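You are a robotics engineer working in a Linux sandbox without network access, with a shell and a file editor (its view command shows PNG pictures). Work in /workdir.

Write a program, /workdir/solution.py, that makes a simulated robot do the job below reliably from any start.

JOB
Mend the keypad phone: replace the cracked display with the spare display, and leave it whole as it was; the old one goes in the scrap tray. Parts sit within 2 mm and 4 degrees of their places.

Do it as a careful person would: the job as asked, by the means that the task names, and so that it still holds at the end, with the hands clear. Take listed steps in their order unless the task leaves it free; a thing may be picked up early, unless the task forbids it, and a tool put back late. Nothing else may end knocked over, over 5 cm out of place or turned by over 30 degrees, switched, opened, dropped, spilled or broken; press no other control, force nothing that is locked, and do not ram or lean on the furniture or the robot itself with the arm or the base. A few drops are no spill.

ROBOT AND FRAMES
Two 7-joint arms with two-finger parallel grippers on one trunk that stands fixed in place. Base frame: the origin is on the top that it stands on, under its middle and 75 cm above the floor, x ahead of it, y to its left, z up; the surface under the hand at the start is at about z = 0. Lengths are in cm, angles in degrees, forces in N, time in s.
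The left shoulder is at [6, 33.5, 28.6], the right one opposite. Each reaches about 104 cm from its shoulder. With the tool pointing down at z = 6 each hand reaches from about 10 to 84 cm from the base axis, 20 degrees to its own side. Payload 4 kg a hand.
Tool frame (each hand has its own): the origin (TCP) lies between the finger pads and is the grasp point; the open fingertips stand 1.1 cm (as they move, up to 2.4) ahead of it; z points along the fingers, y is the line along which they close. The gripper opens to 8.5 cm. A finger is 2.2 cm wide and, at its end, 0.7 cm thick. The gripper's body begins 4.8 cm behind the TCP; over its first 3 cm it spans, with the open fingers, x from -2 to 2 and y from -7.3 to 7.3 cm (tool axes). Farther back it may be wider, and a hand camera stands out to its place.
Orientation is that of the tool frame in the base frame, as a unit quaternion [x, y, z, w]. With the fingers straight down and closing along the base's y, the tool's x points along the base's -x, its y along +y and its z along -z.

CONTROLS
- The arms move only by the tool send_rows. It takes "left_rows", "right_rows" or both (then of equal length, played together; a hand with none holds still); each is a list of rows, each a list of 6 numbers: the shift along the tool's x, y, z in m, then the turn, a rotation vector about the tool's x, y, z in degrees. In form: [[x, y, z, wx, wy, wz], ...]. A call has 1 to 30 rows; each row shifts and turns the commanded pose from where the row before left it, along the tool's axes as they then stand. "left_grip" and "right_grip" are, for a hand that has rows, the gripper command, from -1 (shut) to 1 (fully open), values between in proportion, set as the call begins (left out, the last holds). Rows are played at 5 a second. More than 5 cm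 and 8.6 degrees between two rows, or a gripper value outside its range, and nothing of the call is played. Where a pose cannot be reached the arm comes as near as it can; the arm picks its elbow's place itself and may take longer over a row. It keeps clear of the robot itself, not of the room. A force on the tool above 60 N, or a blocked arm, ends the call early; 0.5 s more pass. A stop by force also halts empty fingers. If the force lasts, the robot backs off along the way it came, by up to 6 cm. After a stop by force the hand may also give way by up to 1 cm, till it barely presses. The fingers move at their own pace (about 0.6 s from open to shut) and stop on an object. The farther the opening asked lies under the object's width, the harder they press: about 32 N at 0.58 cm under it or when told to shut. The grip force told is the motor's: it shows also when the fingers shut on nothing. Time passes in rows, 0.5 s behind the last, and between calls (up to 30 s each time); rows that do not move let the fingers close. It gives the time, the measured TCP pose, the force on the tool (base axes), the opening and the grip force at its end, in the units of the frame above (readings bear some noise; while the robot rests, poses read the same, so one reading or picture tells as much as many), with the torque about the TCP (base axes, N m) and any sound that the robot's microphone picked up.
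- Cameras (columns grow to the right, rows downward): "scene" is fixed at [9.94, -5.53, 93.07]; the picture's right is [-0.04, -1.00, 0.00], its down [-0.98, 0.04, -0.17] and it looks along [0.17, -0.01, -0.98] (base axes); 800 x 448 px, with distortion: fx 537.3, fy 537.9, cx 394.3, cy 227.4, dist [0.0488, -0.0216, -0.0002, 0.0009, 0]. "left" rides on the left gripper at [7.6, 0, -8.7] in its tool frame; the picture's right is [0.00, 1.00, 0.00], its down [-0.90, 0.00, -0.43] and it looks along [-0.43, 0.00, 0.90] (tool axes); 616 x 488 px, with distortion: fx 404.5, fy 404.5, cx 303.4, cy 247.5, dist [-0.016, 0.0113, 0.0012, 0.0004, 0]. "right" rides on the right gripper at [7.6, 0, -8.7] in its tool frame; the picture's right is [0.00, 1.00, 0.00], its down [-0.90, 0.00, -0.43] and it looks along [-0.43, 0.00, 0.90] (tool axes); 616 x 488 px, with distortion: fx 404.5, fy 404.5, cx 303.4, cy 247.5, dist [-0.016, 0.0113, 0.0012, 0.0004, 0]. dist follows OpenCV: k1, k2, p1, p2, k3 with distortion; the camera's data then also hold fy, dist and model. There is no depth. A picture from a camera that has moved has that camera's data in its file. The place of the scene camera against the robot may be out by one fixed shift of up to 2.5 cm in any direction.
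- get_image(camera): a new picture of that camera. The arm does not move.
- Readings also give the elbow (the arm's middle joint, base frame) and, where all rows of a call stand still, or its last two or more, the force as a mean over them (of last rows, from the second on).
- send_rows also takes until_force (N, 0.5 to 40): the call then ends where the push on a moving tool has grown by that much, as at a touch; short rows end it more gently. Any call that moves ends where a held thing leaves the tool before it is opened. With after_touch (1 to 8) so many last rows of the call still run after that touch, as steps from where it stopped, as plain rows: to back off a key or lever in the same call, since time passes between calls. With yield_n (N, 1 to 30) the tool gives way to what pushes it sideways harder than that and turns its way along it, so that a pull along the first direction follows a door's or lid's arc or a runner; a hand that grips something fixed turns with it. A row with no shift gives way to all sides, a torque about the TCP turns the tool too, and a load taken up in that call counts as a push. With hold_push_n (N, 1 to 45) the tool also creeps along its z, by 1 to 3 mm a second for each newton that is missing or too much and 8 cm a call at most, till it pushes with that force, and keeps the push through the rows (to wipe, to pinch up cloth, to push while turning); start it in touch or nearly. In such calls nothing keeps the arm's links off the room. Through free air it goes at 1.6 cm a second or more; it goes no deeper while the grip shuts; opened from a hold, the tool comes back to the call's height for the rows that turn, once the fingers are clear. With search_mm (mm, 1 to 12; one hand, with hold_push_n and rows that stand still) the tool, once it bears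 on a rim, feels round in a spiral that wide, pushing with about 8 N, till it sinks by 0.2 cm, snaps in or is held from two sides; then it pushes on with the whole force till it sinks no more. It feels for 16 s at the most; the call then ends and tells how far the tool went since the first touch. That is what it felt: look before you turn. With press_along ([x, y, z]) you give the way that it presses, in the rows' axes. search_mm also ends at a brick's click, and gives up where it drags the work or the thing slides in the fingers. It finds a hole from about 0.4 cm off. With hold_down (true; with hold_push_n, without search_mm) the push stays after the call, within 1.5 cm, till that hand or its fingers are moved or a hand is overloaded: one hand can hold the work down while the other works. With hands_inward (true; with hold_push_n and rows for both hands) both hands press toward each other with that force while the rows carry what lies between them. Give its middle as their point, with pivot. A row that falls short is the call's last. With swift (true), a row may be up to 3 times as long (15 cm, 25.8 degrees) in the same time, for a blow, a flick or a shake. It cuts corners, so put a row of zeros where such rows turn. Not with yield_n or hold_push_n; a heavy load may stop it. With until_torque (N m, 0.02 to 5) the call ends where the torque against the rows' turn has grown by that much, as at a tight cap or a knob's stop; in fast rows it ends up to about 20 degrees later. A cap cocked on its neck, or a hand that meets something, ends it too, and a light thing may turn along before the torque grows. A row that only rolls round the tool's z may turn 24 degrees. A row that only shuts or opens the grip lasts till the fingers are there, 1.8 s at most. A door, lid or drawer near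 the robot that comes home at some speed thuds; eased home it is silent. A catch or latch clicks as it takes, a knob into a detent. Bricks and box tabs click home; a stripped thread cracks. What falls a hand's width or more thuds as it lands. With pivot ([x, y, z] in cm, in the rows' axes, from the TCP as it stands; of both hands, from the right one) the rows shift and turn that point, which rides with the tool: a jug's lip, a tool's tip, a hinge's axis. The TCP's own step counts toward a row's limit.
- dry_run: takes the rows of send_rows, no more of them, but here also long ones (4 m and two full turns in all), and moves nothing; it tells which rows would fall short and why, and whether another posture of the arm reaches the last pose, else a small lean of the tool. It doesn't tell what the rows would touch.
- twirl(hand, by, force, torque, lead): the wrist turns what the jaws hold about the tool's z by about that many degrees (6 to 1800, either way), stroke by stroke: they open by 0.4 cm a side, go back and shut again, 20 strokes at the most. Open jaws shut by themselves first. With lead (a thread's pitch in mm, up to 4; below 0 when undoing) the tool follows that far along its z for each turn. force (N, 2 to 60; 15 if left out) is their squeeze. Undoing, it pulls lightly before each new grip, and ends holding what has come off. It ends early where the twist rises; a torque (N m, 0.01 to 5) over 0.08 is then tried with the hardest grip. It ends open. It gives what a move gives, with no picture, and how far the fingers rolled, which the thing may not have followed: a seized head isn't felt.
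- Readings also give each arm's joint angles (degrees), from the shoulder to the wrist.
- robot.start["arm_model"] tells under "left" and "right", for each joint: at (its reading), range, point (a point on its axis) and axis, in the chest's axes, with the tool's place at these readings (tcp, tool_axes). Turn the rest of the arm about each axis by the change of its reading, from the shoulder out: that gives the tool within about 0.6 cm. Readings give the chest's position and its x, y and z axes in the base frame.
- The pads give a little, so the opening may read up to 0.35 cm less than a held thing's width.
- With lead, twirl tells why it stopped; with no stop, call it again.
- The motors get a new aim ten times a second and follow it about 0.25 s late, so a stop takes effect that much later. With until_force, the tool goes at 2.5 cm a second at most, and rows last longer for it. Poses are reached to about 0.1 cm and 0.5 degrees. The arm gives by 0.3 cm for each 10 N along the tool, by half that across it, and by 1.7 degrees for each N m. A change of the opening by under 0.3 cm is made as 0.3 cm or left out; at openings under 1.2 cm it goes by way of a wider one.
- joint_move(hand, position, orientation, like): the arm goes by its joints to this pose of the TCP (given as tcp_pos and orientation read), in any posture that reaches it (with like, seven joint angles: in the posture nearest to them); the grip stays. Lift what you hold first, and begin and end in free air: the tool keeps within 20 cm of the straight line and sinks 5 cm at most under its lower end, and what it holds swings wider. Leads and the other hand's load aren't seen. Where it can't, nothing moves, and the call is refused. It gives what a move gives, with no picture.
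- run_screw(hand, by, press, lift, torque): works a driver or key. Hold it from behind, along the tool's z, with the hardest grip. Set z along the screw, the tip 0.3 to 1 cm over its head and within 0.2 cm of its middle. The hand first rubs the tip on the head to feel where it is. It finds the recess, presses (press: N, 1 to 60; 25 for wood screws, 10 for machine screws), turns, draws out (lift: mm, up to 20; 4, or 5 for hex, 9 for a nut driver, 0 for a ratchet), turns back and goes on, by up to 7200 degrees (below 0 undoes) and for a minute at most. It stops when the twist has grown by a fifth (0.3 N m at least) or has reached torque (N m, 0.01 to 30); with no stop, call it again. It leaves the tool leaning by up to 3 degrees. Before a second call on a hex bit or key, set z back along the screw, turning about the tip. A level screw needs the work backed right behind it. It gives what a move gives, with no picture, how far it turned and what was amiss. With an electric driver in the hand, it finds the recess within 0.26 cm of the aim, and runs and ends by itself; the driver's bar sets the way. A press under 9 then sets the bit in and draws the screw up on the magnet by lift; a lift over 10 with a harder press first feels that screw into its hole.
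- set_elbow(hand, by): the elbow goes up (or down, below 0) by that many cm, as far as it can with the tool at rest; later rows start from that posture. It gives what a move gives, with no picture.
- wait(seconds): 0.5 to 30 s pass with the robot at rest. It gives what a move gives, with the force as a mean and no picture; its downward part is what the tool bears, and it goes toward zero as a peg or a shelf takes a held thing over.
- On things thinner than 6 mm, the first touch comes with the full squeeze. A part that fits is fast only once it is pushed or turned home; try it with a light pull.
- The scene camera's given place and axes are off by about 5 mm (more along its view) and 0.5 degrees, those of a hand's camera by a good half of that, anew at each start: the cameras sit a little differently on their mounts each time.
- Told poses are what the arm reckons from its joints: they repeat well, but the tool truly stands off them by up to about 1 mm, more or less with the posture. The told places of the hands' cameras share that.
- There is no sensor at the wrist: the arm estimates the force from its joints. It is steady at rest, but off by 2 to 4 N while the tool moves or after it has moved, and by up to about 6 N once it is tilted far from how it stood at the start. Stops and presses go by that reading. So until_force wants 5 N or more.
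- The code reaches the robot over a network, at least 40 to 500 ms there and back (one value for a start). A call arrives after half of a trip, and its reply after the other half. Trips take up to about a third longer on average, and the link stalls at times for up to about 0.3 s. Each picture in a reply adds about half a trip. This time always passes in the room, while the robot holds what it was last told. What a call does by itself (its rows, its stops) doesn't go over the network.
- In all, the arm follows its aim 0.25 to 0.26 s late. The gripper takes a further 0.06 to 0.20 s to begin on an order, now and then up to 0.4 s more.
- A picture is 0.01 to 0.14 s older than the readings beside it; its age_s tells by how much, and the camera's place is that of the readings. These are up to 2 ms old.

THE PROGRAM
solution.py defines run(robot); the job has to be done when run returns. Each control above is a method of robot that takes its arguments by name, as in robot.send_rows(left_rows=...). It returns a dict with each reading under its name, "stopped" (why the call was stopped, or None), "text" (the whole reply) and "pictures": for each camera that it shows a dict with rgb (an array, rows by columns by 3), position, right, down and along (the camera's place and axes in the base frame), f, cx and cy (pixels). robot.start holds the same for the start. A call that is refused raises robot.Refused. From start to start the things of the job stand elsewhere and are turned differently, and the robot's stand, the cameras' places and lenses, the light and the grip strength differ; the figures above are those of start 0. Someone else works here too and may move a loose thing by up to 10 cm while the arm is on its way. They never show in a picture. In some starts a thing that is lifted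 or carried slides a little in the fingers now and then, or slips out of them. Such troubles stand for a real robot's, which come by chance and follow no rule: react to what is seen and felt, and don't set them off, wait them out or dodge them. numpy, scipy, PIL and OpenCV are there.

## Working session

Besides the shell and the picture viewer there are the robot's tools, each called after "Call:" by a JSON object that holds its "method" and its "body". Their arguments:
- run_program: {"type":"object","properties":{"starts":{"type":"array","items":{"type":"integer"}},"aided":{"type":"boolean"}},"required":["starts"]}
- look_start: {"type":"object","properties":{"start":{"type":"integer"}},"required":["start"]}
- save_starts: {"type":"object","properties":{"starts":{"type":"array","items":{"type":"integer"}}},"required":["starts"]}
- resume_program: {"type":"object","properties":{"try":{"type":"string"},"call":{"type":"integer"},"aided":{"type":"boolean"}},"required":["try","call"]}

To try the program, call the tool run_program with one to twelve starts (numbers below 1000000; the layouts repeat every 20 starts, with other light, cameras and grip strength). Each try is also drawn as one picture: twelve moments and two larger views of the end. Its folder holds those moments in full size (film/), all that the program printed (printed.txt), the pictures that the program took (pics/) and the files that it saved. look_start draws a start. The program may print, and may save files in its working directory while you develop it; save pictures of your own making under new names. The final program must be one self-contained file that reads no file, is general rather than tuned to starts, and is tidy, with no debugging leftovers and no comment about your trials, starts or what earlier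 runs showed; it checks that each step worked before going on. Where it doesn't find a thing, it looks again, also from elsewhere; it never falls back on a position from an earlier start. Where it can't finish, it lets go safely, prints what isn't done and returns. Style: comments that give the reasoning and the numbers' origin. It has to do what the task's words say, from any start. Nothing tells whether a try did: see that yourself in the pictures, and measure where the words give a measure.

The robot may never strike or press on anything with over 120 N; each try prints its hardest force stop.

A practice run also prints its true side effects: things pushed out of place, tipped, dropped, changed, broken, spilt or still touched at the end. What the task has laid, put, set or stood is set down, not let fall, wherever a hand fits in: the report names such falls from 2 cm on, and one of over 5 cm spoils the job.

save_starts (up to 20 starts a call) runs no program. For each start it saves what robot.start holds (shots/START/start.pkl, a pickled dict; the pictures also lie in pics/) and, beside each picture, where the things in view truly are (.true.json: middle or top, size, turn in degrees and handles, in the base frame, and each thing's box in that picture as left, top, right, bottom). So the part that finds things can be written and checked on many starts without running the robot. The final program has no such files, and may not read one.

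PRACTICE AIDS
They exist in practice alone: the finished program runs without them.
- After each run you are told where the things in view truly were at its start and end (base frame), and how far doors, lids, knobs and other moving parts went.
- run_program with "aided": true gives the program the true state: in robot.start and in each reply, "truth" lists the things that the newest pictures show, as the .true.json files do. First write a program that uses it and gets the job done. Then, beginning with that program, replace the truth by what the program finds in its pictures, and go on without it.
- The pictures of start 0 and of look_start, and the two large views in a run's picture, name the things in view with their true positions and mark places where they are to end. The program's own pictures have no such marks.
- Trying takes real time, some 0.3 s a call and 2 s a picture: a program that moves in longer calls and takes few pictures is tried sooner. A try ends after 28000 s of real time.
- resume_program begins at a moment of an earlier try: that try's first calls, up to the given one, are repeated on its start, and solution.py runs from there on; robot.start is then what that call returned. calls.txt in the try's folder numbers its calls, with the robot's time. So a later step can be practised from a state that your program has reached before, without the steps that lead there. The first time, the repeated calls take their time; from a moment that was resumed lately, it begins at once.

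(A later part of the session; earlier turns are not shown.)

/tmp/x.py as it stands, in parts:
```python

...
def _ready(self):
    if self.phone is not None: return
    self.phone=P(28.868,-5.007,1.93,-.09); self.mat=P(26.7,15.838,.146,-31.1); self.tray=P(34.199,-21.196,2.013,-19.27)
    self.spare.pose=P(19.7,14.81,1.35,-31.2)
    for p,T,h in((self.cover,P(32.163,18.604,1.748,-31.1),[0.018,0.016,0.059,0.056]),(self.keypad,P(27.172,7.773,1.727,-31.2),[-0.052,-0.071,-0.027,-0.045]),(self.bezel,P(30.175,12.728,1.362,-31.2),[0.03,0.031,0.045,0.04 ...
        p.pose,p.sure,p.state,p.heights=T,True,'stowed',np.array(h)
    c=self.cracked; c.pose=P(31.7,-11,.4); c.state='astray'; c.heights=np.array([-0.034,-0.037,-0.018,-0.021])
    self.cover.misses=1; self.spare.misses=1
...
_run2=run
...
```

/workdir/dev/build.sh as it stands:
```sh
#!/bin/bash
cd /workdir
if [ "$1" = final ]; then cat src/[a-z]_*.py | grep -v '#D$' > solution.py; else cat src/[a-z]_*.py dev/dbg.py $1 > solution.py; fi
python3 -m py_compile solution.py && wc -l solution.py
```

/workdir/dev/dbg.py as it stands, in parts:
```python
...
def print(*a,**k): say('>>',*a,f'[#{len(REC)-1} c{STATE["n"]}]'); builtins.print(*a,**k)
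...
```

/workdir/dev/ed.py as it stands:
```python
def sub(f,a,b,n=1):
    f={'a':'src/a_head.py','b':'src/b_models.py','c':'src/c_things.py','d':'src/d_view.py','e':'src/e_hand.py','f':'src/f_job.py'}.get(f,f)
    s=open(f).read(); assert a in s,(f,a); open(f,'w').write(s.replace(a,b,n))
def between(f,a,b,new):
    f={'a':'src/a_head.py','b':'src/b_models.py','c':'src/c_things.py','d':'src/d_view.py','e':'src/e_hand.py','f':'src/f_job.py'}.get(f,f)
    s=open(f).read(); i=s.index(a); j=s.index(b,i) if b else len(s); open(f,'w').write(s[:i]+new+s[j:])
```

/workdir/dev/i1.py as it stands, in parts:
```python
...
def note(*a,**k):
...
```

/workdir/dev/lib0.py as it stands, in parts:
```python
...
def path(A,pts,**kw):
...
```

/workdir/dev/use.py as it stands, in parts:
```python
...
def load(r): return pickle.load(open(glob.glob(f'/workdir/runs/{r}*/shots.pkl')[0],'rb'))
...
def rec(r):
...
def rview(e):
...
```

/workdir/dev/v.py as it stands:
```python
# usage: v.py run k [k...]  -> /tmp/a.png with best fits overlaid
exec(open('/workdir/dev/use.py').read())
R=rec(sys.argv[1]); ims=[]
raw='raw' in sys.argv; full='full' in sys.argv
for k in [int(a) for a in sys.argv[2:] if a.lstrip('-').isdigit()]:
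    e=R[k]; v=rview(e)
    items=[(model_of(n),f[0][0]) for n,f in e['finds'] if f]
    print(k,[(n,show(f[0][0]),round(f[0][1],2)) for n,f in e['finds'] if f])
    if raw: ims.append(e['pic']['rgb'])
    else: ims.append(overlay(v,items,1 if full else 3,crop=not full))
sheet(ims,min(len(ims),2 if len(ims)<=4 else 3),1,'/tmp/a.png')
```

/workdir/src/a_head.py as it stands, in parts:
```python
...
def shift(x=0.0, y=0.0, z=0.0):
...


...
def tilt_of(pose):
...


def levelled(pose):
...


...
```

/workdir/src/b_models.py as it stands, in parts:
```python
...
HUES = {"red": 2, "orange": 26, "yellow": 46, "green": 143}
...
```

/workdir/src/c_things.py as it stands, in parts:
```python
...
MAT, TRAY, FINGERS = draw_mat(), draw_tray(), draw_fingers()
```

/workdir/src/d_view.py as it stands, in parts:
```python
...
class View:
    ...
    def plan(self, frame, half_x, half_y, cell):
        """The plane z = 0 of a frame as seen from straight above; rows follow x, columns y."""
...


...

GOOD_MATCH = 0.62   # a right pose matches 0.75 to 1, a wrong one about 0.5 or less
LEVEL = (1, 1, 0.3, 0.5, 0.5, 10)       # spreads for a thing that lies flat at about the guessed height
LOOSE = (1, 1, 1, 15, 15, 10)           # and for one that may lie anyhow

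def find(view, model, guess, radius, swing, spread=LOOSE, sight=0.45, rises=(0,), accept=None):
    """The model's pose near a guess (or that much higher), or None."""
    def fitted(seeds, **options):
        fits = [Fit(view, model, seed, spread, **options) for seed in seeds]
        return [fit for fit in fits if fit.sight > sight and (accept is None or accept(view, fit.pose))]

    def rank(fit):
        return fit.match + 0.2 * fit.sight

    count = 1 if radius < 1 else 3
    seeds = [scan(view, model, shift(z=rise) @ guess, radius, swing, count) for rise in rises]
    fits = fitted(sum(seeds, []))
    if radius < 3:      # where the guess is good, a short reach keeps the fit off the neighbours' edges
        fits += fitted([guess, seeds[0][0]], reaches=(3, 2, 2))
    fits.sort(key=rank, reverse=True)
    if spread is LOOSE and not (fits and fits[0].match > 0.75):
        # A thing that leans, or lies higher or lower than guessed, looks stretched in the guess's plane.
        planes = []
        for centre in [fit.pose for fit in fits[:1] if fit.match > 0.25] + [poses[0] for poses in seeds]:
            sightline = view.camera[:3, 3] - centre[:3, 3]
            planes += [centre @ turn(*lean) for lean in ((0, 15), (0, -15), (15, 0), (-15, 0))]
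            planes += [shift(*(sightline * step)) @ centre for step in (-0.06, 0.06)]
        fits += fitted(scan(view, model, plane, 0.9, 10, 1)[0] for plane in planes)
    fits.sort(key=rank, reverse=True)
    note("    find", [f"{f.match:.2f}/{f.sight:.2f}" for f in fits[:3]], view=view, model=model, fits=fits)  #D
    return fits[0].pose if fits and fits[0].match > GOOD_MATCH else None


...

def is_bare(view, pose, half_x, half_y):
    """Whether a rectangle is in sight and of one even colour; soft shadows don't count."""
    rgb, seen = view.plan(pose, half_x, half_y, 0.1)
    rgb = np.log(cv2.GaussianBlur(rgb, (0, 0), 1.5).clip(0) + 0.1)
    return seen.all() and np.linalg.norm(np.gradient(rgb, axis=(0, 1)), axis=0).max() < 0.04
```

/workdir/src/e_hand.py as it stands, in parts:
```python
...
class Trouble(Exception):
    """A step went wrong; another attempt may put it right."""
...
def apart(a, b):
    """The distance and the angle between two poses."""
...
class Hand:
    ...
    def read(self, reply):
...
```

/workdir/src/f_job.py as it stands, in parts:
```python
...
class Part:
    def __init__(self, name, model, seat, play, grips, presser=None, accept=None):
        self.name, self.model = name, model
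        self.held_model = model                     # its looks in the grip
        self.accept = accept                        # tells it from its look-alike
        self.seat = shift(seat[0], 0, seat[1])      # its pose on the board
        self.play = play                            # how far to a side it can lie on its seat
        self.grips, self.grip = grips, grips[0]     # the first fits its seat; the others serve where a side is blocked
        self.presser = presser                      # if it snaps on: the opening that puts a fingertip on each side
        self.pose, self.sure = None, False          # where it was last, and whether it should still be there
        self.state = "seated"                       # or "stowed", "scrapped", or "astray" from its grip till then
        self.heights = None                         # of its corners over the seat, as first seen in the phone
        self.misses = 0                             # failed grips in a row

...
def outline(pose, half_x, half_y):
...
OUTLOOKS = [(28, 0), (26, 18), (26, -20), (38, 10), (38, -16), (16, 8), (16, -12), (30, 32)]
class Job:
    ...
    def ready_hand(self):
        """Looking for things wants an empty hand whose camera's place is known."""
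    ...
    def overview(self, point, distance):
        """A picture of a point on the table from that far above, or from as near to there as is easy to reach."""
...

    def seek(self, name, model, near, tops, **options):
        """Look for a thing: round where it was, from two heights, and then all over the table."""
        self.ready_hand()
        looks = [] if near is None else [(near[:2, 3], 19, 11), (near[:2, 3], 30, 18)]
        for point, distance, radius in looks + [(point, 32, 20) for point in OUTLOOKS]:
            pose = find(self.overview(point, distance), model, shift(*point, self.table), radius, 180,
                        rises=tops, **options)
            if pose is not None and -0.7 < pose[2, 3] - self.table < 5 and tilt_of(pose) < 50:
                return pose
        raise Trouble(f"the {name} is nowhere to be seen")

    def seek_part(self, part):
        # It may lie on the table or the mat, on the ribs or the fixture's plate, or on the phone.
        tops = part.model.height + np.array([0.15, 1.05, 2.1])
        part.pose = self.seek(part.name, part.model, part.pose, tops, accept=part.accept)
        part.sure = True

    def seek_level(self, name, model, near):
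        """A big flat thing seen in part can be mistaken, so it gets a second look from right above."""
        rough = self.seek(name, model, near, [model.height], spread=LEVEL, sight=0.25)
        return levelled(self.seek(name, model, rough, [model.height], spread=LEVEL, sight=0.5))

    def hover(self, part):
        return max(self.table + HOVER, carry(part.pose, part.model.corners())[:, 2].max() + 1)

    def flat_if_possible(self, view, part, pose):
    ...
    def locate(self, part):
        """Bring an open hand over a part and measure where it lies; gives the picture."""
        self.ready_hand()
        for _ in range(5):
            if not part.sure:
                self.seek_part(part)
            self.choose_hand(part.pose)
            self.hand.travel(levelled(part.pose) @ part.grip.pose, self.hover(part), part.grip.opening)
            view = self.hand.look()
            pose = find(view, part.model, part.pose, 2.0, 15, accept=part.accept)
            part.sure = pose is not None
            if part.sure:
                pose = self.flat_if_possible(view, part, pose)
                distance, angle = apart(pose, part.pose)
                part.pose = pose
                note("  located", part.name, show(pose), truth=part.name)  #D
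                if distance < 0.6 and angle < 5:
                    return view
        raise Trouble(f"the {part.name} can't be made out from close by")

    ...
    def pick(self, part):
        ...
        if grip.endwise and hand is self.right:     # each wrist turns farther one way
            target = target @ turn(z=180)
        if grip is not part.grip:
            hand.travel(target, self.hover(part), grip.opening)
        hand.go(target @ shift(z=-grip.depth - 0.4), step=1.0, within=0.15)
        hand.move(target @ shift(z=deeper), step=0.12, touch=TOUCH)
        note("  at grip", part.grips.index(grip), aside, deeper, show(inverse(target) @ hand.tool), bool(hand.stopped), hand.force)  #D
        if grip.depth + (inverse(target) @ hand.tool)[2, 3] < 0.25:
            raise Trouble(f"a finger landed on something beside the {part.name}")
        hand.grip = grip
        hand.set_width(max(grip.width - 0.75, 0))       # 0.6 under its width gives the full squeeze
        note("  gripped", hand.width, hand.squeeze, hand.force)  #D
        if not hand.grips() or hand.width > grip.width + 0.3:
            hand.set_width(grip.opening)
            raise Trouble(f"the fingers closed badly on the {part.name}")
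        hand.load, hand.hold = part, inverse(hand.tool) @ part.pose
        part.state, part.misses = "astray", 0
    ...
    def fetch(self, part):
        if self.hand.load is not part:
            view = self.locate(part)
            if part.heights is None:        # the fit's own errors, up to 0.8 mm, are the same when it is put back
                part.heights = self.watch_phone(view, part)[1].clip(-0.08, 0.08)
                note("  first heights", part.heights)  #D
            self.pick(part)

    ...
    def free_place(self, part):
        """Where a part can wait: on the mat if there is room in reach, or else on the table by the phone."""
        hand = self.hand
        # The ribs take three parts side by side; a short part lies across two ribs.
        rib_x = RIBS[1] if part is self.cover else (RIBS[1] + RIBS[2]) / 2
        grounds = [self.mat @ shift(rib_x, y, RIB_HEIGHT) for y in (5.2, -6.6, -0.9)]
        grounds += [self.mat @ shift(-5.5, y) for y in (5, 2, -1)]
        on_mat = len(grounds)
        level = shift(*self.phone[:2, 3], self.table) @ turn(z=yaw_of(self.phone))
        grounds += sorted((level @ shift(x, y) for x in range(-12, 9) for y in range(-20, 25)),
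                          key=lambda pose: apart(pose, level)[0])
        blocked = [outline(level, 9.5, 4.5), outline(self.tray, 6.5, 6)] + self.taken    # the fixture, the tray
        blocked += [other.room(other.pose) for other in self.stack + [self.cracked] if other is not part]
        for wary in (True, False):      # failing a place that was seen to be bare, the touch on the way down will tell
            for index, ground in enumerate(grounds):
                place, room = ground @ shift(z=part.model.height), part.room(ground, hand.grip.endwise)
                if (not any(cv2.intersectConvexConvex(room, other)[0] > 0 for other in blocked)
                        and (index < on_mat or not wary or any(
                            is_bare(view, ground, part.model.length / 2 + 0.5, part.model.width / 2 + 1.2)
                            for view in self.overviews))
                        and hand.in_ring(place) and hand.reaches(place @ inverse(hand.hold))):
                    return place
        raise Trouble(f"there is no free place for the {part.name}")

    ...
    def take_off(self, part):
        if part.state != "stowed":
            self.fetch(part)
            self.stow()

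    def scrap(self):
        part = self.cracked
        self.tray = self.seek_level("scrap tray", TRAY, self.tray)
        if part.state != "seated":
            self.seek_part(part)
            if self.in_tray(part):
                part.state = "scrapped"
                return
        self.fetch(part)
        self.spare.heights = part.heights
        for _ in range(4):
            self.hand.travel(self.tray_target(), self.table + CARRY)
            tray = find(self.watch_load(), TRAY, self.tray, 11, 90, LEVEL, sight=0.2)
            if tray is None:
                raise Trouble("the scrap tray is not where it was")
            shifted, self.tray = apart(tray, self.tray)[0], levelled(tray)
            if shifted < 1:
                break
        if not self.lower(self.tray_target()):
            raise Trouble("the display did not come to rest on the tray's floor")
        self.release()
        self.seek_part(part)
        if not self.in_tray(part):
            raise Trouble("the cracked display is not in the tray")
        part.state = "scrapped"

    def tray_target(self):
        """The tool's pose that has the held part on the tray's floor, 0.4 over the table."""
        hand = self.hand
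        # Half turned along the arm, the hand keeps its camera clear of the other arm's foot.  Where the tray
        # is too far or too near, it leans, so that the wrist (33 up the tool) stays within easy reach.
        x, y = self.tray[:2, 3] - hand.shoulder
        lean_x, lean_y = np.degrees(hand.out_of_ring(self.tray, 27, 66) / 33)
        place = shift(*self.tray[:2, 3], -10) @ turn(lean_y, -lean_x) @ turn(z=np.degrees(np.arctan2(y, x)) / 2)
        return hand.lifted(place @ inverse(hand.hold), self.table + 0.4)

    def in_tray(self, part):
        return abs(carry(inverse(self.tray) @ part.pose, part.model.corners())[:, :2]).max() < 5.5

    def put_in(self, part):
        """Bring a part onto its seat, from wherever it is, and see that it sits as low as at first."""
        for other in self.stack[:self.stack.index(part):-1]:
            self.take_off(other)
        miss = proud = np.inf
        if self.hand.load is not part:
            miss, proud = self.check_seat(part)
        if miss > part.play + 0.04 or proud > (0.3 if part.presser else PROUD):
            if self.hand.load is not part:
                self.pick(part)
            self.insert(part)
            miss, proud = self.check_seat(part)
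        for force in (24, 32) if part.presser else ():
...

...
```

View /workdir/runs/026_start10/film.png

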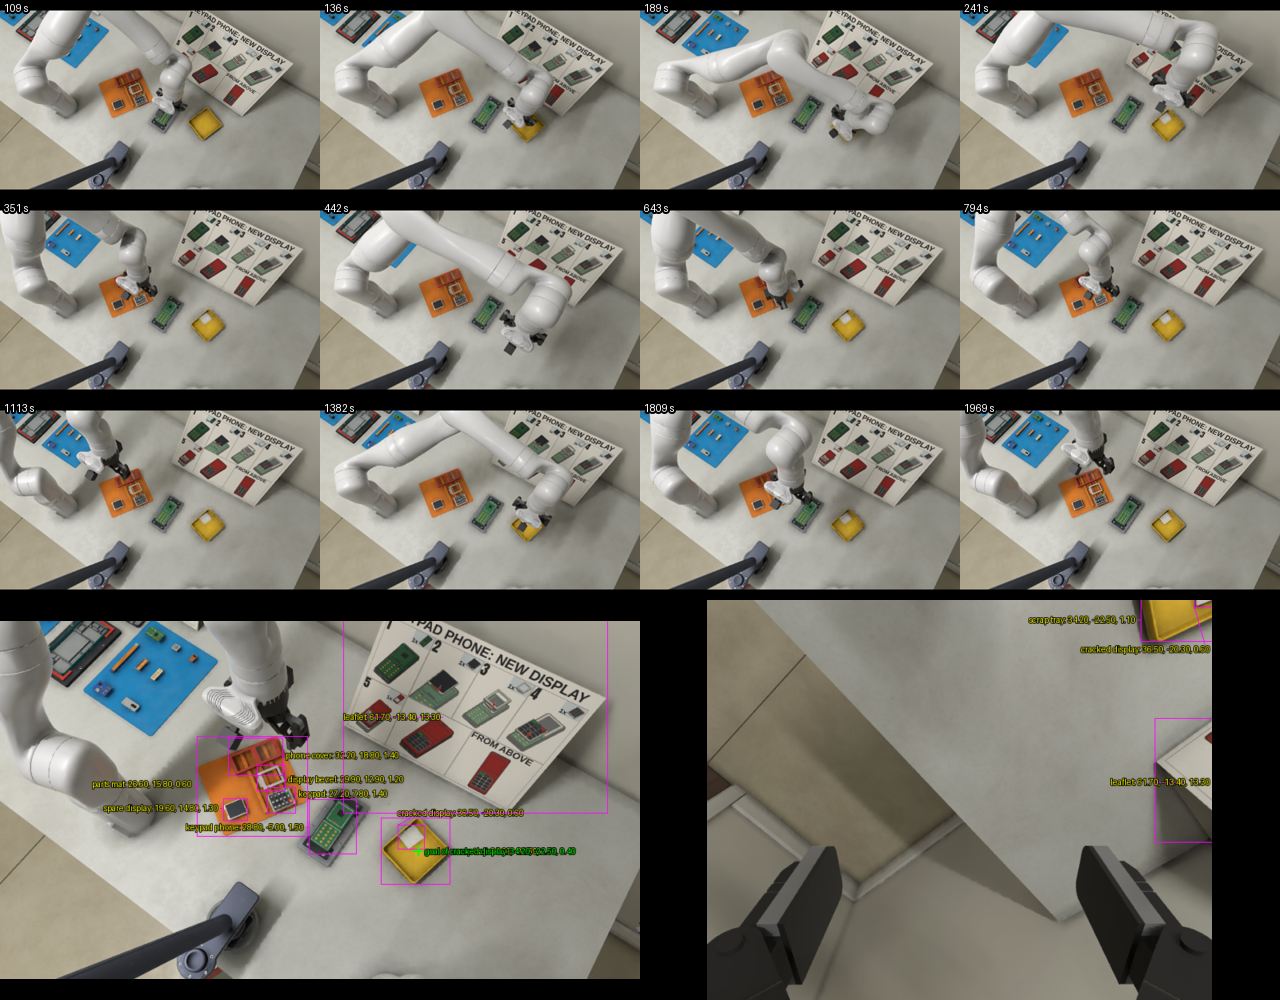

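```bash
cd /workdir && python3 - <<'EOF'
import json,glob,numpy as np
for s in range(20):
    th={}
    for f in glob.glob(f'shots/{s}/pics/*.true.json')+glob.glob(f'shots/{s}/*.true.json'):
        d=json.load(open(f)); d=d['things'] if isinstance(d,dict) else d
        for x in d: th[x['name']]=x
    out=[]
    for n in('keypad phone','parts mat','scrap tray','leaflet'):
        x=th.get(n)
        if x: out.append(f"{n[:6]} {x['centre'][0]:.0f},{x['centre'][1]:.0f} {x['yaw']+90:.0f}°")
    if 'leaflet' in th:
        L=th['leaflet']; 
    print(s,' | '.join(out),th.get('leaflet',{}).get('size'),[(n,round(x['centre'][0]),round(x['centre'][1])) for n,x in th.items() if n not in('keypad phone','parts mat','scrap tray','leaflet','spare display','keypad','display bezel','phone cover','cracked display','scrap') and abs(x['centre'][1])<40][:4])
EOF
python3 dev/v.py 026_start10 3 4 10 24 full
```

```text
0 keypad 29,-5 0° | parts  32,16 4° | scrap  28,-22 0° | leafle 57,-5 -7° [42.0, 19.3, 26.5] []
1 keypad 29,-5 0° | parts  27,17 5° | scrap  25,-22 24° | leafle 56,-4 5° [42.0, 19.3, 26.5] []
2 keypad 29,-5 0° | parts  37,15 21° | leafle 60,-11 -1° [42.0, 19.3, 26.5] []
3 keypad 29,-5 0° | parts  30,16 -3° | leafle 55,-7 0° [42.0, 19.3, 26.5] []
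4 keypad 29,-5 0° | parts  24,14 0° | scrap  21,-19 -13° | leafle 58,2 0° [42.0, 19.3, 26.5] []
5 keypad 29,-5 0° | parts  25,13 17° | scrap  36,-20 -1° | leafle 56,-8 2° [42.0, 19.3, 26.5] []
6 keypad 24,-5 0° | parts  27,14 -25° | scrap  23,-16 194° | leafle 54,-2 4° [42.0, 19.3, 26.5] []
7 keypad 29,-5 0° | parts  31,11 -2° | scrap  22,-20 35° | leafle 57,-7 6° [42.0, 19.3, 26.5] []
8 keypad 24,-5 0° | parts  18,13 -11° | scrap  28,-26 20° | leafle 53,0 0° [42.0, 19.3, 26.5] []
9 keypad 29,-5 0° | scrap  23,-25 -7° | leafle 55,-14 -3° [42.0, 19.3, 26.5] []
10 keypad 29,-5 0° | parts  27,16 -31° | scrap  34,-21 -19° | leafle 57,-12 -4° [42.0, 19.3, 26.5] []
11 parts  24,8 -13° | scrap  27,-24 -25° | leafle 52,-1 -1° [42.0, 19.3, 26.5] []
12 keypad 29,-5 0° | parts  29,14 12° | scrap  24,-19 -25° | leafle 56,-7 3° [42.0, 19.3, 26.5] []
13 keypad 24,-5 0° | scrap  14,-18 10° | leafle 53,-1 -2° [42.0, 19.3, 26.5] []
14 keypad 29,-5 0° | parts  28,11 -7° | scrap  22,-23 -10° | leafle 56,-8 -1° [42.0, 19.3, 26.5] []
15 keypad 29,-5 0° | parts  31,16 -5° | scrap  36,-27 -24° | leafle 57,-15 5° [42.0, 19.3, 26.5] []
16 keypad 29,-5 0° | parts  34,16 0° | scrap  34,-24 -11° | leafle 60,-14 -3° [42.0, 19.3, 26.5] []
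17 keypad 29,-5 0° | parts  34,14 -16° | scrap  23,-28 21° | leafle 58,-10 3° [42.0, 19.3, 26.5] []
18 keypad 29,-5 0° | parts  26,16 9° | scrap  22,-25 18° | leafle 58,0 5° [42.0, 19.3, 26.5] []
19 keypad 29,-10 0° | parts  27,10 -33° | scrap  32,-31 -36° | leafle 56,-2 0° [42.0, 19.3, 26.5] []
3 [('TRAY', array([ 34.29 , -22.49 ,   2.006,   0.616,  -0.066, 165.422]), np.float64(0.98))]
4 [('DISPLAY', array([34.613, -7.935,  2.381, 27.685, 22.849, 90.001]), np.float64(0.39))]
10 [('DISPLAY', array([ 50.477, -25.248,   1.163, -13.43 ,   2.711, -16.277]), np.float64(0.65))]
24 [('DISPLAY', array([ 27.241,   8.131,   0.571,  -0.077,  -1.413, 148.79 ]), np.float64(0.91))]
```

View /tmp/a.png

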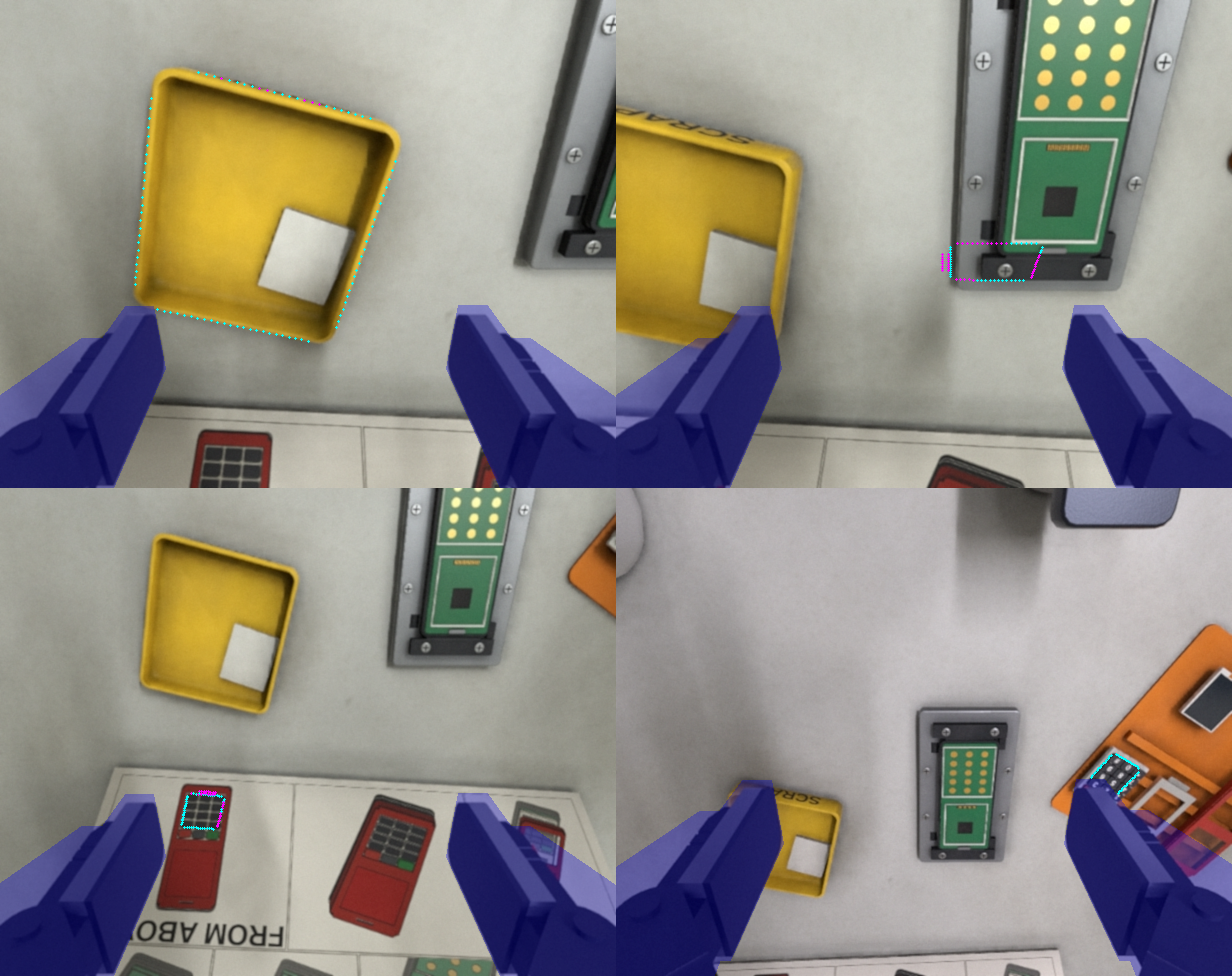

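```bash
cd /workdir && cat > /tmp/e.py <<'EOF'
exec(open('dev/ed.py').read())
sub('d','def is_bare(','''def area_in_tray(view, tray):
    """How many square cm of the tray's floor are seen not to be yellow; a display has 16, either side up."""
    rgb, seen = view.plan(tray @ shift(z=-1.4), 5.0, 4.5, 0.1)
    hue, saturation, _ = np.moveaxis(cv2.cvtColor(np.maximum(rgb, 1e-3), cv2.COLOR_RGB2HSV), -1, 0)
    return 0.01 * np.sum(seen & ((saturation < 0.4) | (abs(hue - HUES["yellow"]) > 30)))


def is_bare(''')
EOF
python3 /tmp/e.py; cat > dev/i2.py <<'EOF'
exec(open('/workdir/dev/use.py').read())
for r in sorted(glob.glob('/workdir/runs/02[1-6]_*')):
    if not os.path.exists(r+'/rec.pkl'): continue
    R=pickle.load(open(r+'/rec.pkl','rb')); out=[]; tray=None; ms={}
    for k,e in enumerate(R[:70]):
        for n,f in e['finds']:
            if n=='TRAY' and f and f[0][1]>.62: tray=levelled(f[0][0])
        if tray is not None and e['w']>8 and e['finds'] and np.linalg.norm(e['tool'][:2,3]-tray[:2,3])<12:
            out.append(f"{k}{e['finds'][0][0][0]}:{area_in_tray(rview(e),tray):.1f}")
        if e['w']>8:
            for n,f in e['finds']:
                if f and f[0][1]>.55: ms.setdefault(n[0],[]).append(round(float(f[0][1]),2))
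    print(os.path.basename(r),' '.join(out)); 
    if '026' not in r: print('      ',ms)
EOF
python3 dev/i2.py
```

```text
021_start0 8T:0.0 9T:0.0
       {'C': [0.86], 'M': [0.98, 0.97], 'D': [0.97], 'T': [0.98, 0.98]}
021_start13 7T:0.0
       {'C': [0.93], 'M': [0.96, 0.98], 'D': [0.97], 'T': [0.89, 0.98]}
021_start19 9T:0.0
       {'C': [0.96], 'M': [0.98, 0.98], 'D': [0.97], 'T': [0.98, 0.98]}
021_start2 7T:0.0
       {'C': [0.91], 'M': [0.98, 0.98], 'D': [0.97], 'T': [0.96, 0.98]}
023_start10 7T:0.0 21T:0.0 22T:0.0 26D:16.3
       {'C': [0.91], 'M': [0.97, 0.98], 'D': [0.97, 0.95], 'T': [0.96, 0.98, 0.98, 0.98], 'B': [0.93]}
023_start19 9T:0.0 24T:0.0 25T:0.0 27T:0.0 28T:0.0 33D:16.2
       {'C': [0.96], 'M': [0.98, 0.98], 'D': [0.97, 0.95, 0.96], 'T': [0.95, 0.94, 0.94, 0.97, 0.96, 0.97]}
023_start2 7T:0.0 21T:0.0 22T:0.0 26D:16.2
       {'C': [0.91], 'M': [0.98, 0.98], 'D': [0.97, 0.95], 'T': [0.97, 0.98, 0.98, 0.98], 'K': [0.92]}
023_start8 8T:0.0 9T:0.0 24T:0.0 25T:0.0 29D:16.2
       {'C': [0.96], 'M': [0.97, 0.98], 'D': [0.97, 0.94], 'T': [0.96, 0.98, 0.98, 0.98]}
024_start10 8T:0.0 9T:0.0 23T:0.0 24T:0.0 27T:0.0 28T:0.0 29D:0.0 31T:0.0 32T:0.0 33D:0.0 35T:0.0 36T:0.0 37D:0.0 39T:0.0 40T:0.0 41D:0.0 43T:0.0 44T:0.0 45D:0.0 47T:0.0 48T:0.0 49D:0.0 51T:0.0 52T:0.0 53D:0.0 55T:0.0 56T:0.0 57D:0.0
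       {'C': [0.91], 'M': [0.97, 0.98], 'D': [0.97, 0.96, 0.96, 0.95, 0.95, 0.95, 0.91, 0.95, 0.95], 'T': [0.98, 0.98, 0.98, 0.98, 0.98, 0.98, 0.98, 0.98, 0.98, 0.98, 0.98, 0.98, 0.98, 0.98, 0.98, 0.98, 0.98, 0.98, 0.98, 0.98]}
024_start11 8T:0.0 9T:0.0 25T:0.0 26T:0.0 30D:16.2
       {'C': [0.95], 'M': [0.98, 0.98], 'D': [0.97, 0.95], 'T': [0.94, 0.98, 0.98, 0.98], 'K': [0.88]}
024_start15 9T:0.0 23T:0.0 24T:0.0 28D:16.4
       {'C': [0.94], 'M': [0.98, 0.97], 'D': [0.97, 0.93], 'T': [0.98, 0.97, 0.97, 0.97]}
024_start24 
       {}
024_start27 8T:0.0 9T:0.0 23T:0.0 24T:0.0 28D:16.2
       {'C': [0.89], 'M': [0.98, 0.97], 'D': [0.97, 0.95], 'T': [0.98, 0.98, 0.98, 0.98]}
024_start8 8T:0.0 9T:0.0 24T:0.0 25T:0.0 29D:16.2
       {'C': [0.96], 'M': [0.97, 0.98], 'D': [0.97, 0.95], 'T': [0.96, 0.98, 0.98, 0.98]}
025_start10 2T:0.0 3T:0.0 4D:0.0 9T:0.0 10T:0.0 11D:0.0 15D:16.3
       {'T': [0.98, 0.98, 0.98, 0.98], 'D': [0.96, 0.94, 0.94, 0.97]}
026_start10 2T:16.7 3T:16.8 4D:14.9 8D:17.2 10D:16.8 14D:16.6 16D:16.5 17D:16.8 20D:17.0 22D:16.7 30D:17.2 32D:16.9 40D:17.2 42D:16.8 46T:16.8 47T:16.8 52D:16.8 54D:16.9 61D:17.2 63D:16.9
```

```bash
cd /workdir && cat > /tmp/e.py <<'EOF'
exec(open('dev/ed.py').read())
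sub('d','''GOOD_MATCH = 0.62   # a right pose matches 0.75 to 1, a wrong one about 0.5 or less
''','''GOOD_MATCH = 0.62   # a right pose matches 0.75 to 1, a wrong one about 0.5 or less,
SURE_MATCH = 0.74   # but the best of a whole table's wrong ones nearly 0.7
''')
sub('d','rises=(0,), accept=None):','rises=(0,), accept=None, least=GOOD_MATCH):')
sub('d','fits[0].match > GOOD_MATCH else','fits[0].match > least else')
between('f','    def seek(self','    def seek_level','''    def seek(self, name, model, near, tops, **options):
        """Look for a thing: round where it was, from two heights, and then all over the table."""
        self.ready_hand()
        looks = [] if near is None else [(near[:2, 3], 19, 11, GOOD_MATCH), (near[:2, 3], 30, 18, SURE_MATCH)]
        # The leaflet, which shows the same parts, stands at x = 42 to 50; nothing real is behind its foot.
        farthest = 45 if near is None else max(45, near[0, 3] + 3)
        for point, distance, radius, least in looks + [(point, 32, 20, SURE_MATCH) for point in OUTLOOKS]:
            pose = find(self.overview(point, distance), model, shift(*point, self.table), radius, 180,
                        rises=tops, least=least, **options)
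            if pose is not None and -0.7 < pose[2, 3] - self.table < 5 and tilt_of(pose) < 50 and pose[0, 3] < farthest:
                return pose
        raise Trouble(f"the {name} is nowhere to be seen")

    def seek_part(self, part):
        others = [other.pose for other in self.stack if other.state == "stowed" and other.sure and other is not part]

        def accept(view, pose):     # from afar, the keypad can pass for a cracked display
            return part.accept(view, pose) and all(apart(pose, other)[0] > 1.5 for other in others)

        # It may lie on the table or the mat, on the ribs or the fixture's plate, or on the phone.
        tops = part.model.height + np.array([0.15, 1.05, 2.1])
        part.pose = self.seek(part.name, part.model, part.pose, tops, accept=accept)
        part.sure = True

''')
sub('f','grips, presser=None, accept=None):','grips, presser=None, accept=lambda view, pose: True):')
between('f','    def scrap(self):','        self.fetch(part)\n        self.spare.heights','''    def check_tray(self):
        """Find the tray anew; tells whether the cracked display lies in it, at least two thirds in sight."""
        self.tray = self.seek_level("scrap tray", TRAY, self.tray)
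        note("  area in tray", area_in_tray(self.overviews[-1], self.tray))  #D
        if self.cracked.state != "seated" and area_in_tray(self.overviews[-1], self.tray) > 11:
            self.cracked.state = "scrapped"
        return self.cracked.state == "scrapped"

    def scrap(self):
        part = self.cracked
        if self.check_tray():
            return
''')
between('f','''        self.seek_part(part)
        if not self.in_tray(part):''','    def tray_target','''        if not self.check_tray():
            raise Trouble("the cracked display is not in the tray")

''')
between('f','    def in_tray(','    def put_in','')
EOF
python3 /tmp/e.py && dev/build.sh /tmp/x.py && sed -n '/def check_tray/,/def put_in/p' src/f_job.py
```

```text
1237 solution.py
    def check_tray(self):
        """Find the tray anew; tells whether the cracked display lies in it, at least two thirds in sight."""
        self.tray = self.seek_level("scrap tray", TRAY, self.tray)
        note("  area in tray", area_in_tray(self.overviews[-1], self.tray))  #D
        if self.cracked.state != "seated" and area_in_tray(self.overviews[-1], self.tray) > 11:
            self.cracked.state = "scrapped"
        return self.cracked.state == "scrapped"

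    def scrap(self):
        part = self.cracked
        if self.check_tray():
            return
        self.fetch(part)
        self.spare.heights = part.heights
        for _ in range(4):
            self.hand.travel(self.tray_target(), self.table + CARRY)
            tray = find(self.watch_load(), TRAY, self.tray, 11, 90, LEVEL, sight=0.2)
            if tray is None:
                raise Trouble("the scrap tray is not where it was")
            shifted, self.tray = apart(tray, self.tray)[0], levelled(tray)
            if shifted < 1:
                break
        if not self.lower(self.tray_target()):
            raise Trouble("the display did not come to rest on the tray's floor")
        self.release()
        if not self.check_tray():
            raise Trouble("the cracked display is not in the tray")

    def tray_target(self):
        """The tool's pose that has the held part on the tray's floor, 0.4 over the table."""
        hand = self.hand
        # Half turned along the arm, the hand keeps its camera clear of the other arm's foot.  Where the tray
        # is too far or too near, it leans, so that the wrist (33 up the tool) stays within easy reach.
        x, y = self.tray[:2, 3] - hand.shoulder
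        lean_x, lean_y = np.degrees(hand.out_of_ring(self.tray, 27, 66) / 33)
        place = shift(*self.tray[:2, 3], -10) @ turn(lean_y, -lean_x) @ turn(z=np.degrees(np.arctan2(y, x)) / 2)
        return hand.lifted(place @ inverse(hand.hold), self.table + 0.4)

    def put_in(self, part):
```

Call:
{"method": "resume_program", "body": {"try": "024_start10", "call": 157, "aided": true}}

```text
start 10: the program ran to its end; ended at 413 s after 180 calls; force stops 0; side effects: none; picture: runs/027_start10/film.png
truly, at the start (base frame, cm): spare display middle [19.6, 14.8, 1.3], turned -121.0 degrees; keypad middle [26.2, -5.0, 2.3], turned -90.0 degrees; display bezel middle [31.3, -5.0, 2.2], turned -90.0 degrees; phone cover middle [28.8, -5.0, 2.2], turned -90.0 degrees; cracked display middle [31.5, -5.0, 2.2], turned -90.0 degrees; scrap top [34.1, -21.2, 0.4], turned -109.0 degrees; leaflet middle [57.2, -12.4, 13.3], turned -94.0 degrees; scrap tray middle [34.1, -21.2, 1.1], turned -109.0 degrees; parts mat middle [26.6, 15.8, 0.6], turned -121.0 degrees; keypad phone middle [28.8, -5.0, 1.5], turned -90.0 degrees; shield can middle [44.5, 47.2, 1.2], turned -90.0 degrees
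truly, at the end (base frame, cm): spare display middle [21.5, 17.8, 0.5], turned -121.0 degrees; keypad middle [27.2, 7.8, 1.4], turned -121.0 degrees; display bezel middle [29.9, 12.9, 1.2], turned -121.0 degrees; phone cover middle [32.2, 18.8, 1.4], turned -121.0 degrees; cracked display middle [36.5, -20.3, 0.6], turned 70.0 degrees; scrap top [34.2, -22.5, 0.4], turned -104.0 degrees; keypad phone middle [28.8, -5.0, 1.5], turned -90.0 degrees; scrap tray middle [34.2, -22.5, 1.1], turned -104.0 degrees; leaflet middle [57.2, -12.4, 13.3], turned -94.0 degrees; short cover plate middle [26.1, 51.2, 1.2], turned -90.0 degrees; aerial module middle [35.9, 51.4, 1.3], turned -90.0 degrees; parts mat middle [26.6, 15.8, 0.6], turned -121.0 degrees; side key module middle [35.9, 56.2, 1.3], turned -90.0 degrees; parts mat middle [35.3, 53.0, 0.6], turned -90.0 degrees; card reader middle [44.5, 52.6, 1.2], turned -90.0 degrees; shield can middle [44.5, 47.2, 1.2], turned -90.0 degrees
fit the spare display: the spare display needs a new grip
fit the spare display: a finger landed on something beside the spare display
fit the spare display: the spare display needs a new grip
fit the spare display: a finger landed on something beside the spare display
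fit the spare display: the spare display needs a new grip
fit the spare display: a finger landed on something beside the spare display
fit the spare display: the spare display needs a new grip
fit the spare display: a finger landed on something beside the spare display
fit the spare display: the spare display needs a new grip
fit the spare display: a finger landed on something beside the spare display
fit the spare display: the spare display needs a new grip
fit the spare display: a finger landed on something beside the spare display
Not done: gave up trying to fit the spare display.
Not in the phone: spare display, bezel, keypad, cover
The cracked display is in the scrap tray.
END calls 178 pictures 43 t 413.1
```

```bash
cd /workdir && grep -E "STEP|>>|at grip|gripped|hold|lowered|located|stopped|<" runs/027_start10/log.txt | cut -c1-170 | sed -n 5,40p; python3 dev/v.py 027_start10 11 12 full
```

```text
STEP put the cracked display in the scrap tray [call 0 t 0]
STEP fit the spare display [call 9 t 200.4]
  located spare display [ 19.594  14.753   1.401  -0.023   0.269 -31.171] TRUE [19.6, 14.8, 1.3] -31 t0
  at grip 1 0 0 [-0.027 -0.059 -0.004 -0.056  0.1   -0.249] False [2.2 1.3 1.3]
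  gripped 4.42 23.5 [1.4 1.8 1.3]
  hold [   0.004    0.009    0.018    1.607   -0.846 -179.762] 4.42 TRUE [19.6, 14.8, 3.6] -31 t1
  hold [   0.003    0.008    0.016    1.58    -0.816 -179.932] 4.42 TRUE [21.5, 17.8, 3.6] -31 t1
  lowered True [ 0.042 -0.026 -0.136  0.007 -0.043 -0.137] [ 0.3 -0.2  3.1]
  located spare display [ 21.529  17.874   0.598  -0.343   0.344 -30.779] TRUE [21.5, 17.9, 0.5] -31 t0
>> fit the spare display: the spare display needs a new grip [#10 c37]
STEP fit the spare display [call 37 t 240.4]
  located spare display [ 21.508  17.875   0.61   -0.103   0.338 -30.751] TRUE [21.5, 17.9, 0.5] -31 t0
  at grip 0 0 0 [ 0.026  0.048 -0.68   0.11  -0.03   0.212] True [ 0.6 -1.4  1.1]
>> fit the spare display: a finger landed on something beside the spare display [#11 c41]
STEP fit the spare display [call 41 t 244.9]
  located spare display [ 21.501  17.862   0.612  -0.305   0.531 -30.796] TRUE [21.5, 17.9, 0.5] -31 t0
  at grip 1 0 0 [-0.052 -0.005  0.017  0.1    0.057 -0.128] False [ 0.9 -0.1  2.1]
  gripped 4.42 23.6 [ 0.8 -0.9  1.2]
  hold [  0.004  -0.019   0.047   0.006   0.926 179.872] 4.42 TRUE [21.6, 17.9, 3.7] -31 t0
  hold [  0.005  -0.016   0.043   0.047   0.868 179.892] 4.42 TRUE [21.5, 17.8, 3.6] -31 t1
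  lowered True [-0.039 -0.023 -0.152  0.096  0.098  0.084] [ 0.5 -0.6  2. ]
  located spare display [ 21.426  17.807   0.599  -0.022   0.494 -31.223] TRUE [21.5, 17.9, 0.5] -31 t0
>> fit the spare display: the spare display needs a new grip [#15 c61]
STEP put the cracked display in the scrap tray [call 61 t 267.9]
STEP fit the spare display [call 66 t 273.9]
  located spare display [ 21.456  17.805   0.593   0.146   0.09  -31.162] TRUE [21.5, 17.9, 0.5] -31 t0
  at grip 0 0 0 [-0.001  0.065 -0.697 -0.221  0.062  0.051] True [ 0.  -2.3  2.5]
>> fit the spare display: a finger landed on something beside the spare display [#18 c70]
STEP fit the spare display [call 70 t 281.6]
  located spare display [ 21.42   17.812   0.614  -0.128   0.33  -31.252] TRUE [21.5, 17.9, 0.5] -31 t0
  at grip 1 0 0 [-0.036  0.021 -0.041 -0.187 -0.368  0.083] False [ 0.4 -0.4  2.3]
  gripped 4.42 23.3 [ 0.3 -0.3  2.4]
  hold [   0.005   -0.046   -0.02     0.298   -1.311 -179.962] 4.42 TRUE [21.5, 17.9, 3.7] -31 t0
  hold [   0.006   -0.044   -0.023    0.238   -1.287 -179.943] 4.42 TRUE [21.6, 17.9, 3.6] -31 t0
  lowered True [-0.06  -0.006 -0.115 -0.011 -0.061 -0.13 ] [ 1.  -0.7  3.4]
  located spare display [ 21.42   17.759   0.59   -0.091   0.295 -30.766] TRUE [21.5, 17.8, 0.5] -31 t0
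11 [('DISPLAY', array([ 21.508,  17.875,   0.61 ,  -0.103,   0.338, -30.751]), np.float64(0.97))]
12 [('DISPLAY', array([ 21.501,  17.862,   0.612,  -0.305,   0.531, -30.796]), np.float64(0.97))]
```

View /tmp/a.png

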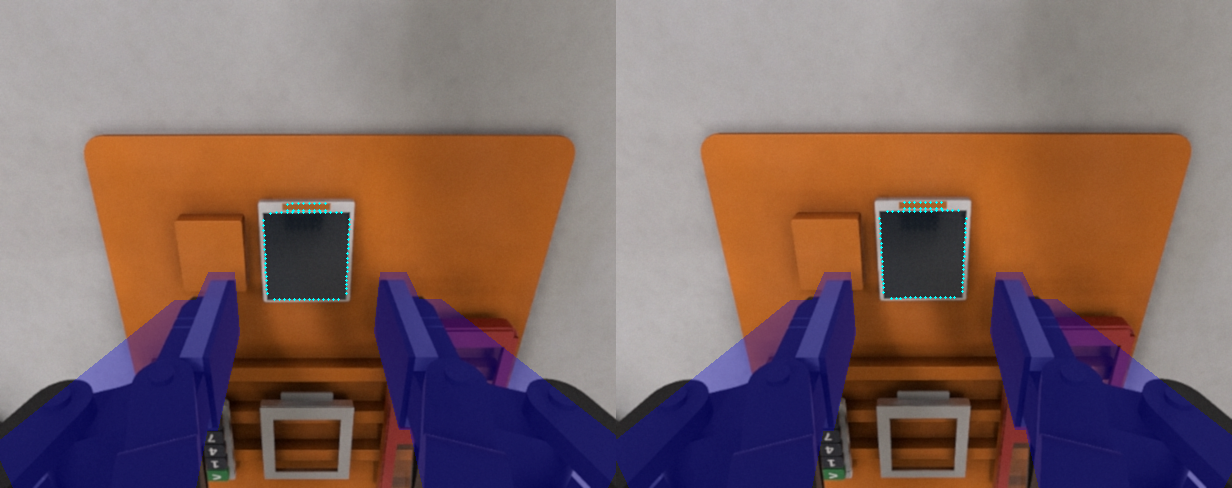

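```bash
cd /workdir && cat > /tmp/e.py <<'EOF'
exec(open('dev/ed.py').read())
sub('f','''        grounds += [self.mat @ shift(-5.5, y) for y in (5, 2, -1)]
''','''        grounds += [self.mat @ shift(-6.6, y) for y in (5, 1)]      # the flat, clear of the spare's stand
''')
sub('f','''            raise Trouble(f"a finger landed''','''            self.taken.append(outline(part.pose, 1, 1))
            raise Trouble(f"a finger landed''')
sub('f','''        self.spare.heights = part.heights
''','')
sub('f','''                note("  first heights", part.heights)  #D
''','''                if part is self.cracked:
                    self.spare.heights = part.heights
                note("  first heights", part.heights)  #D
''')
EOF
python3 /tmp/e.py && sed -i 's/; c.heights=/; self.spare.heights=c.heights=/' /tmp/x.py && dev/build.sh /tmp/x.py
```

```text
1239 solution.py
```

Call:
{"method": "resume_program", "body": {"try": "024_start10", "call": 157, "aided": true}}

```text
start 10: the program ran to its end; ended at 506 s after 270 calls; force stops 0; side effects: none; picture: runs/028_start10/film.png
truly, at the start (base frame, cm): spare display middle [19.6, 14.8, 1.3], turned -121.0 degrees; keypad middle [26.2, -5.0, 2.3], turned -90.0 degrees; display bezel middle [31.3, -5.0, 2.2], turned -90.0 degrees; phone cover middle [28.8, -5.0, 2.2], turned -90.0 degrees; cracked display middle [31.5, -5.0, 2.2], turned -90.0 degrees; scrap top [34.1, -21.2, 0.4], turned -109.0 degrees; leaflet middle [57.2, -12.4, 13.3], turned -94.0 degrees; scrap tray middle [34.1, -21.2, 1.1], turned -109.0 degrees; parts mat middle [26.6, 15.8, 0.6], turned -121.0 degrees; keypad phone middle [28.8, -5.0, 1.5], turned -90.0 degrees; shield can middle [44.5, 47.2, 1.2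], turned -90.0 degrees
truly, at the end (base frame, cm): spare display middle [31.5, -5.0, 2.2], turned -90.0 degrees; keypad middle [26.3, -5.0, 2.3], turned -90.0 degrees; display bezel middle [31.3, -5.0, 2.2], turned -90.0 degrees; phone cover middle [28.8, -5.0, 2.2], turned -90.0 degrees; cracked display middle [36.5, -20.3, 0.6], turned 70.0 degrees; scrap top [34.2, -22.5, 0.4], turned -104.0 degrees; parts mat middle [26.6, 15.8, 0.6], turned -121.0 degrees; keypad phone middle [28.8, -5.0, 1.5], turned -90.0 degrees; leaflet middle [57.2, -12.4, 13.3], turned -94.0 degrees; scrap tray middle [34.2, -22.5, 1.1], turned -104.0 degrees
fit the spare display: the spare display needs a new grip
fit the spare display: the spare display slipped out of the fingers
fit the spare display: the spare display needs a new grip
fit the cover: the cover can't be made out in the fingers
fit the cover: the cover can't be made out in the fingers
fit the cover: the cover can't be made out in the fingers
fit the keypad: the cover can't be made out in the fingers
fit the keypad: the cover can't be made out in the fingers
fit the keypad: the cover can't be made out in the fingers
fit the bezel: the cover can't be made out in the fingers
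fit the keypad: the keypad is not down on its seat
The phone is whole again with the spare display, and the cracked one is in the scrap tray.
END calls 268 pictures 76 t 505.8
```

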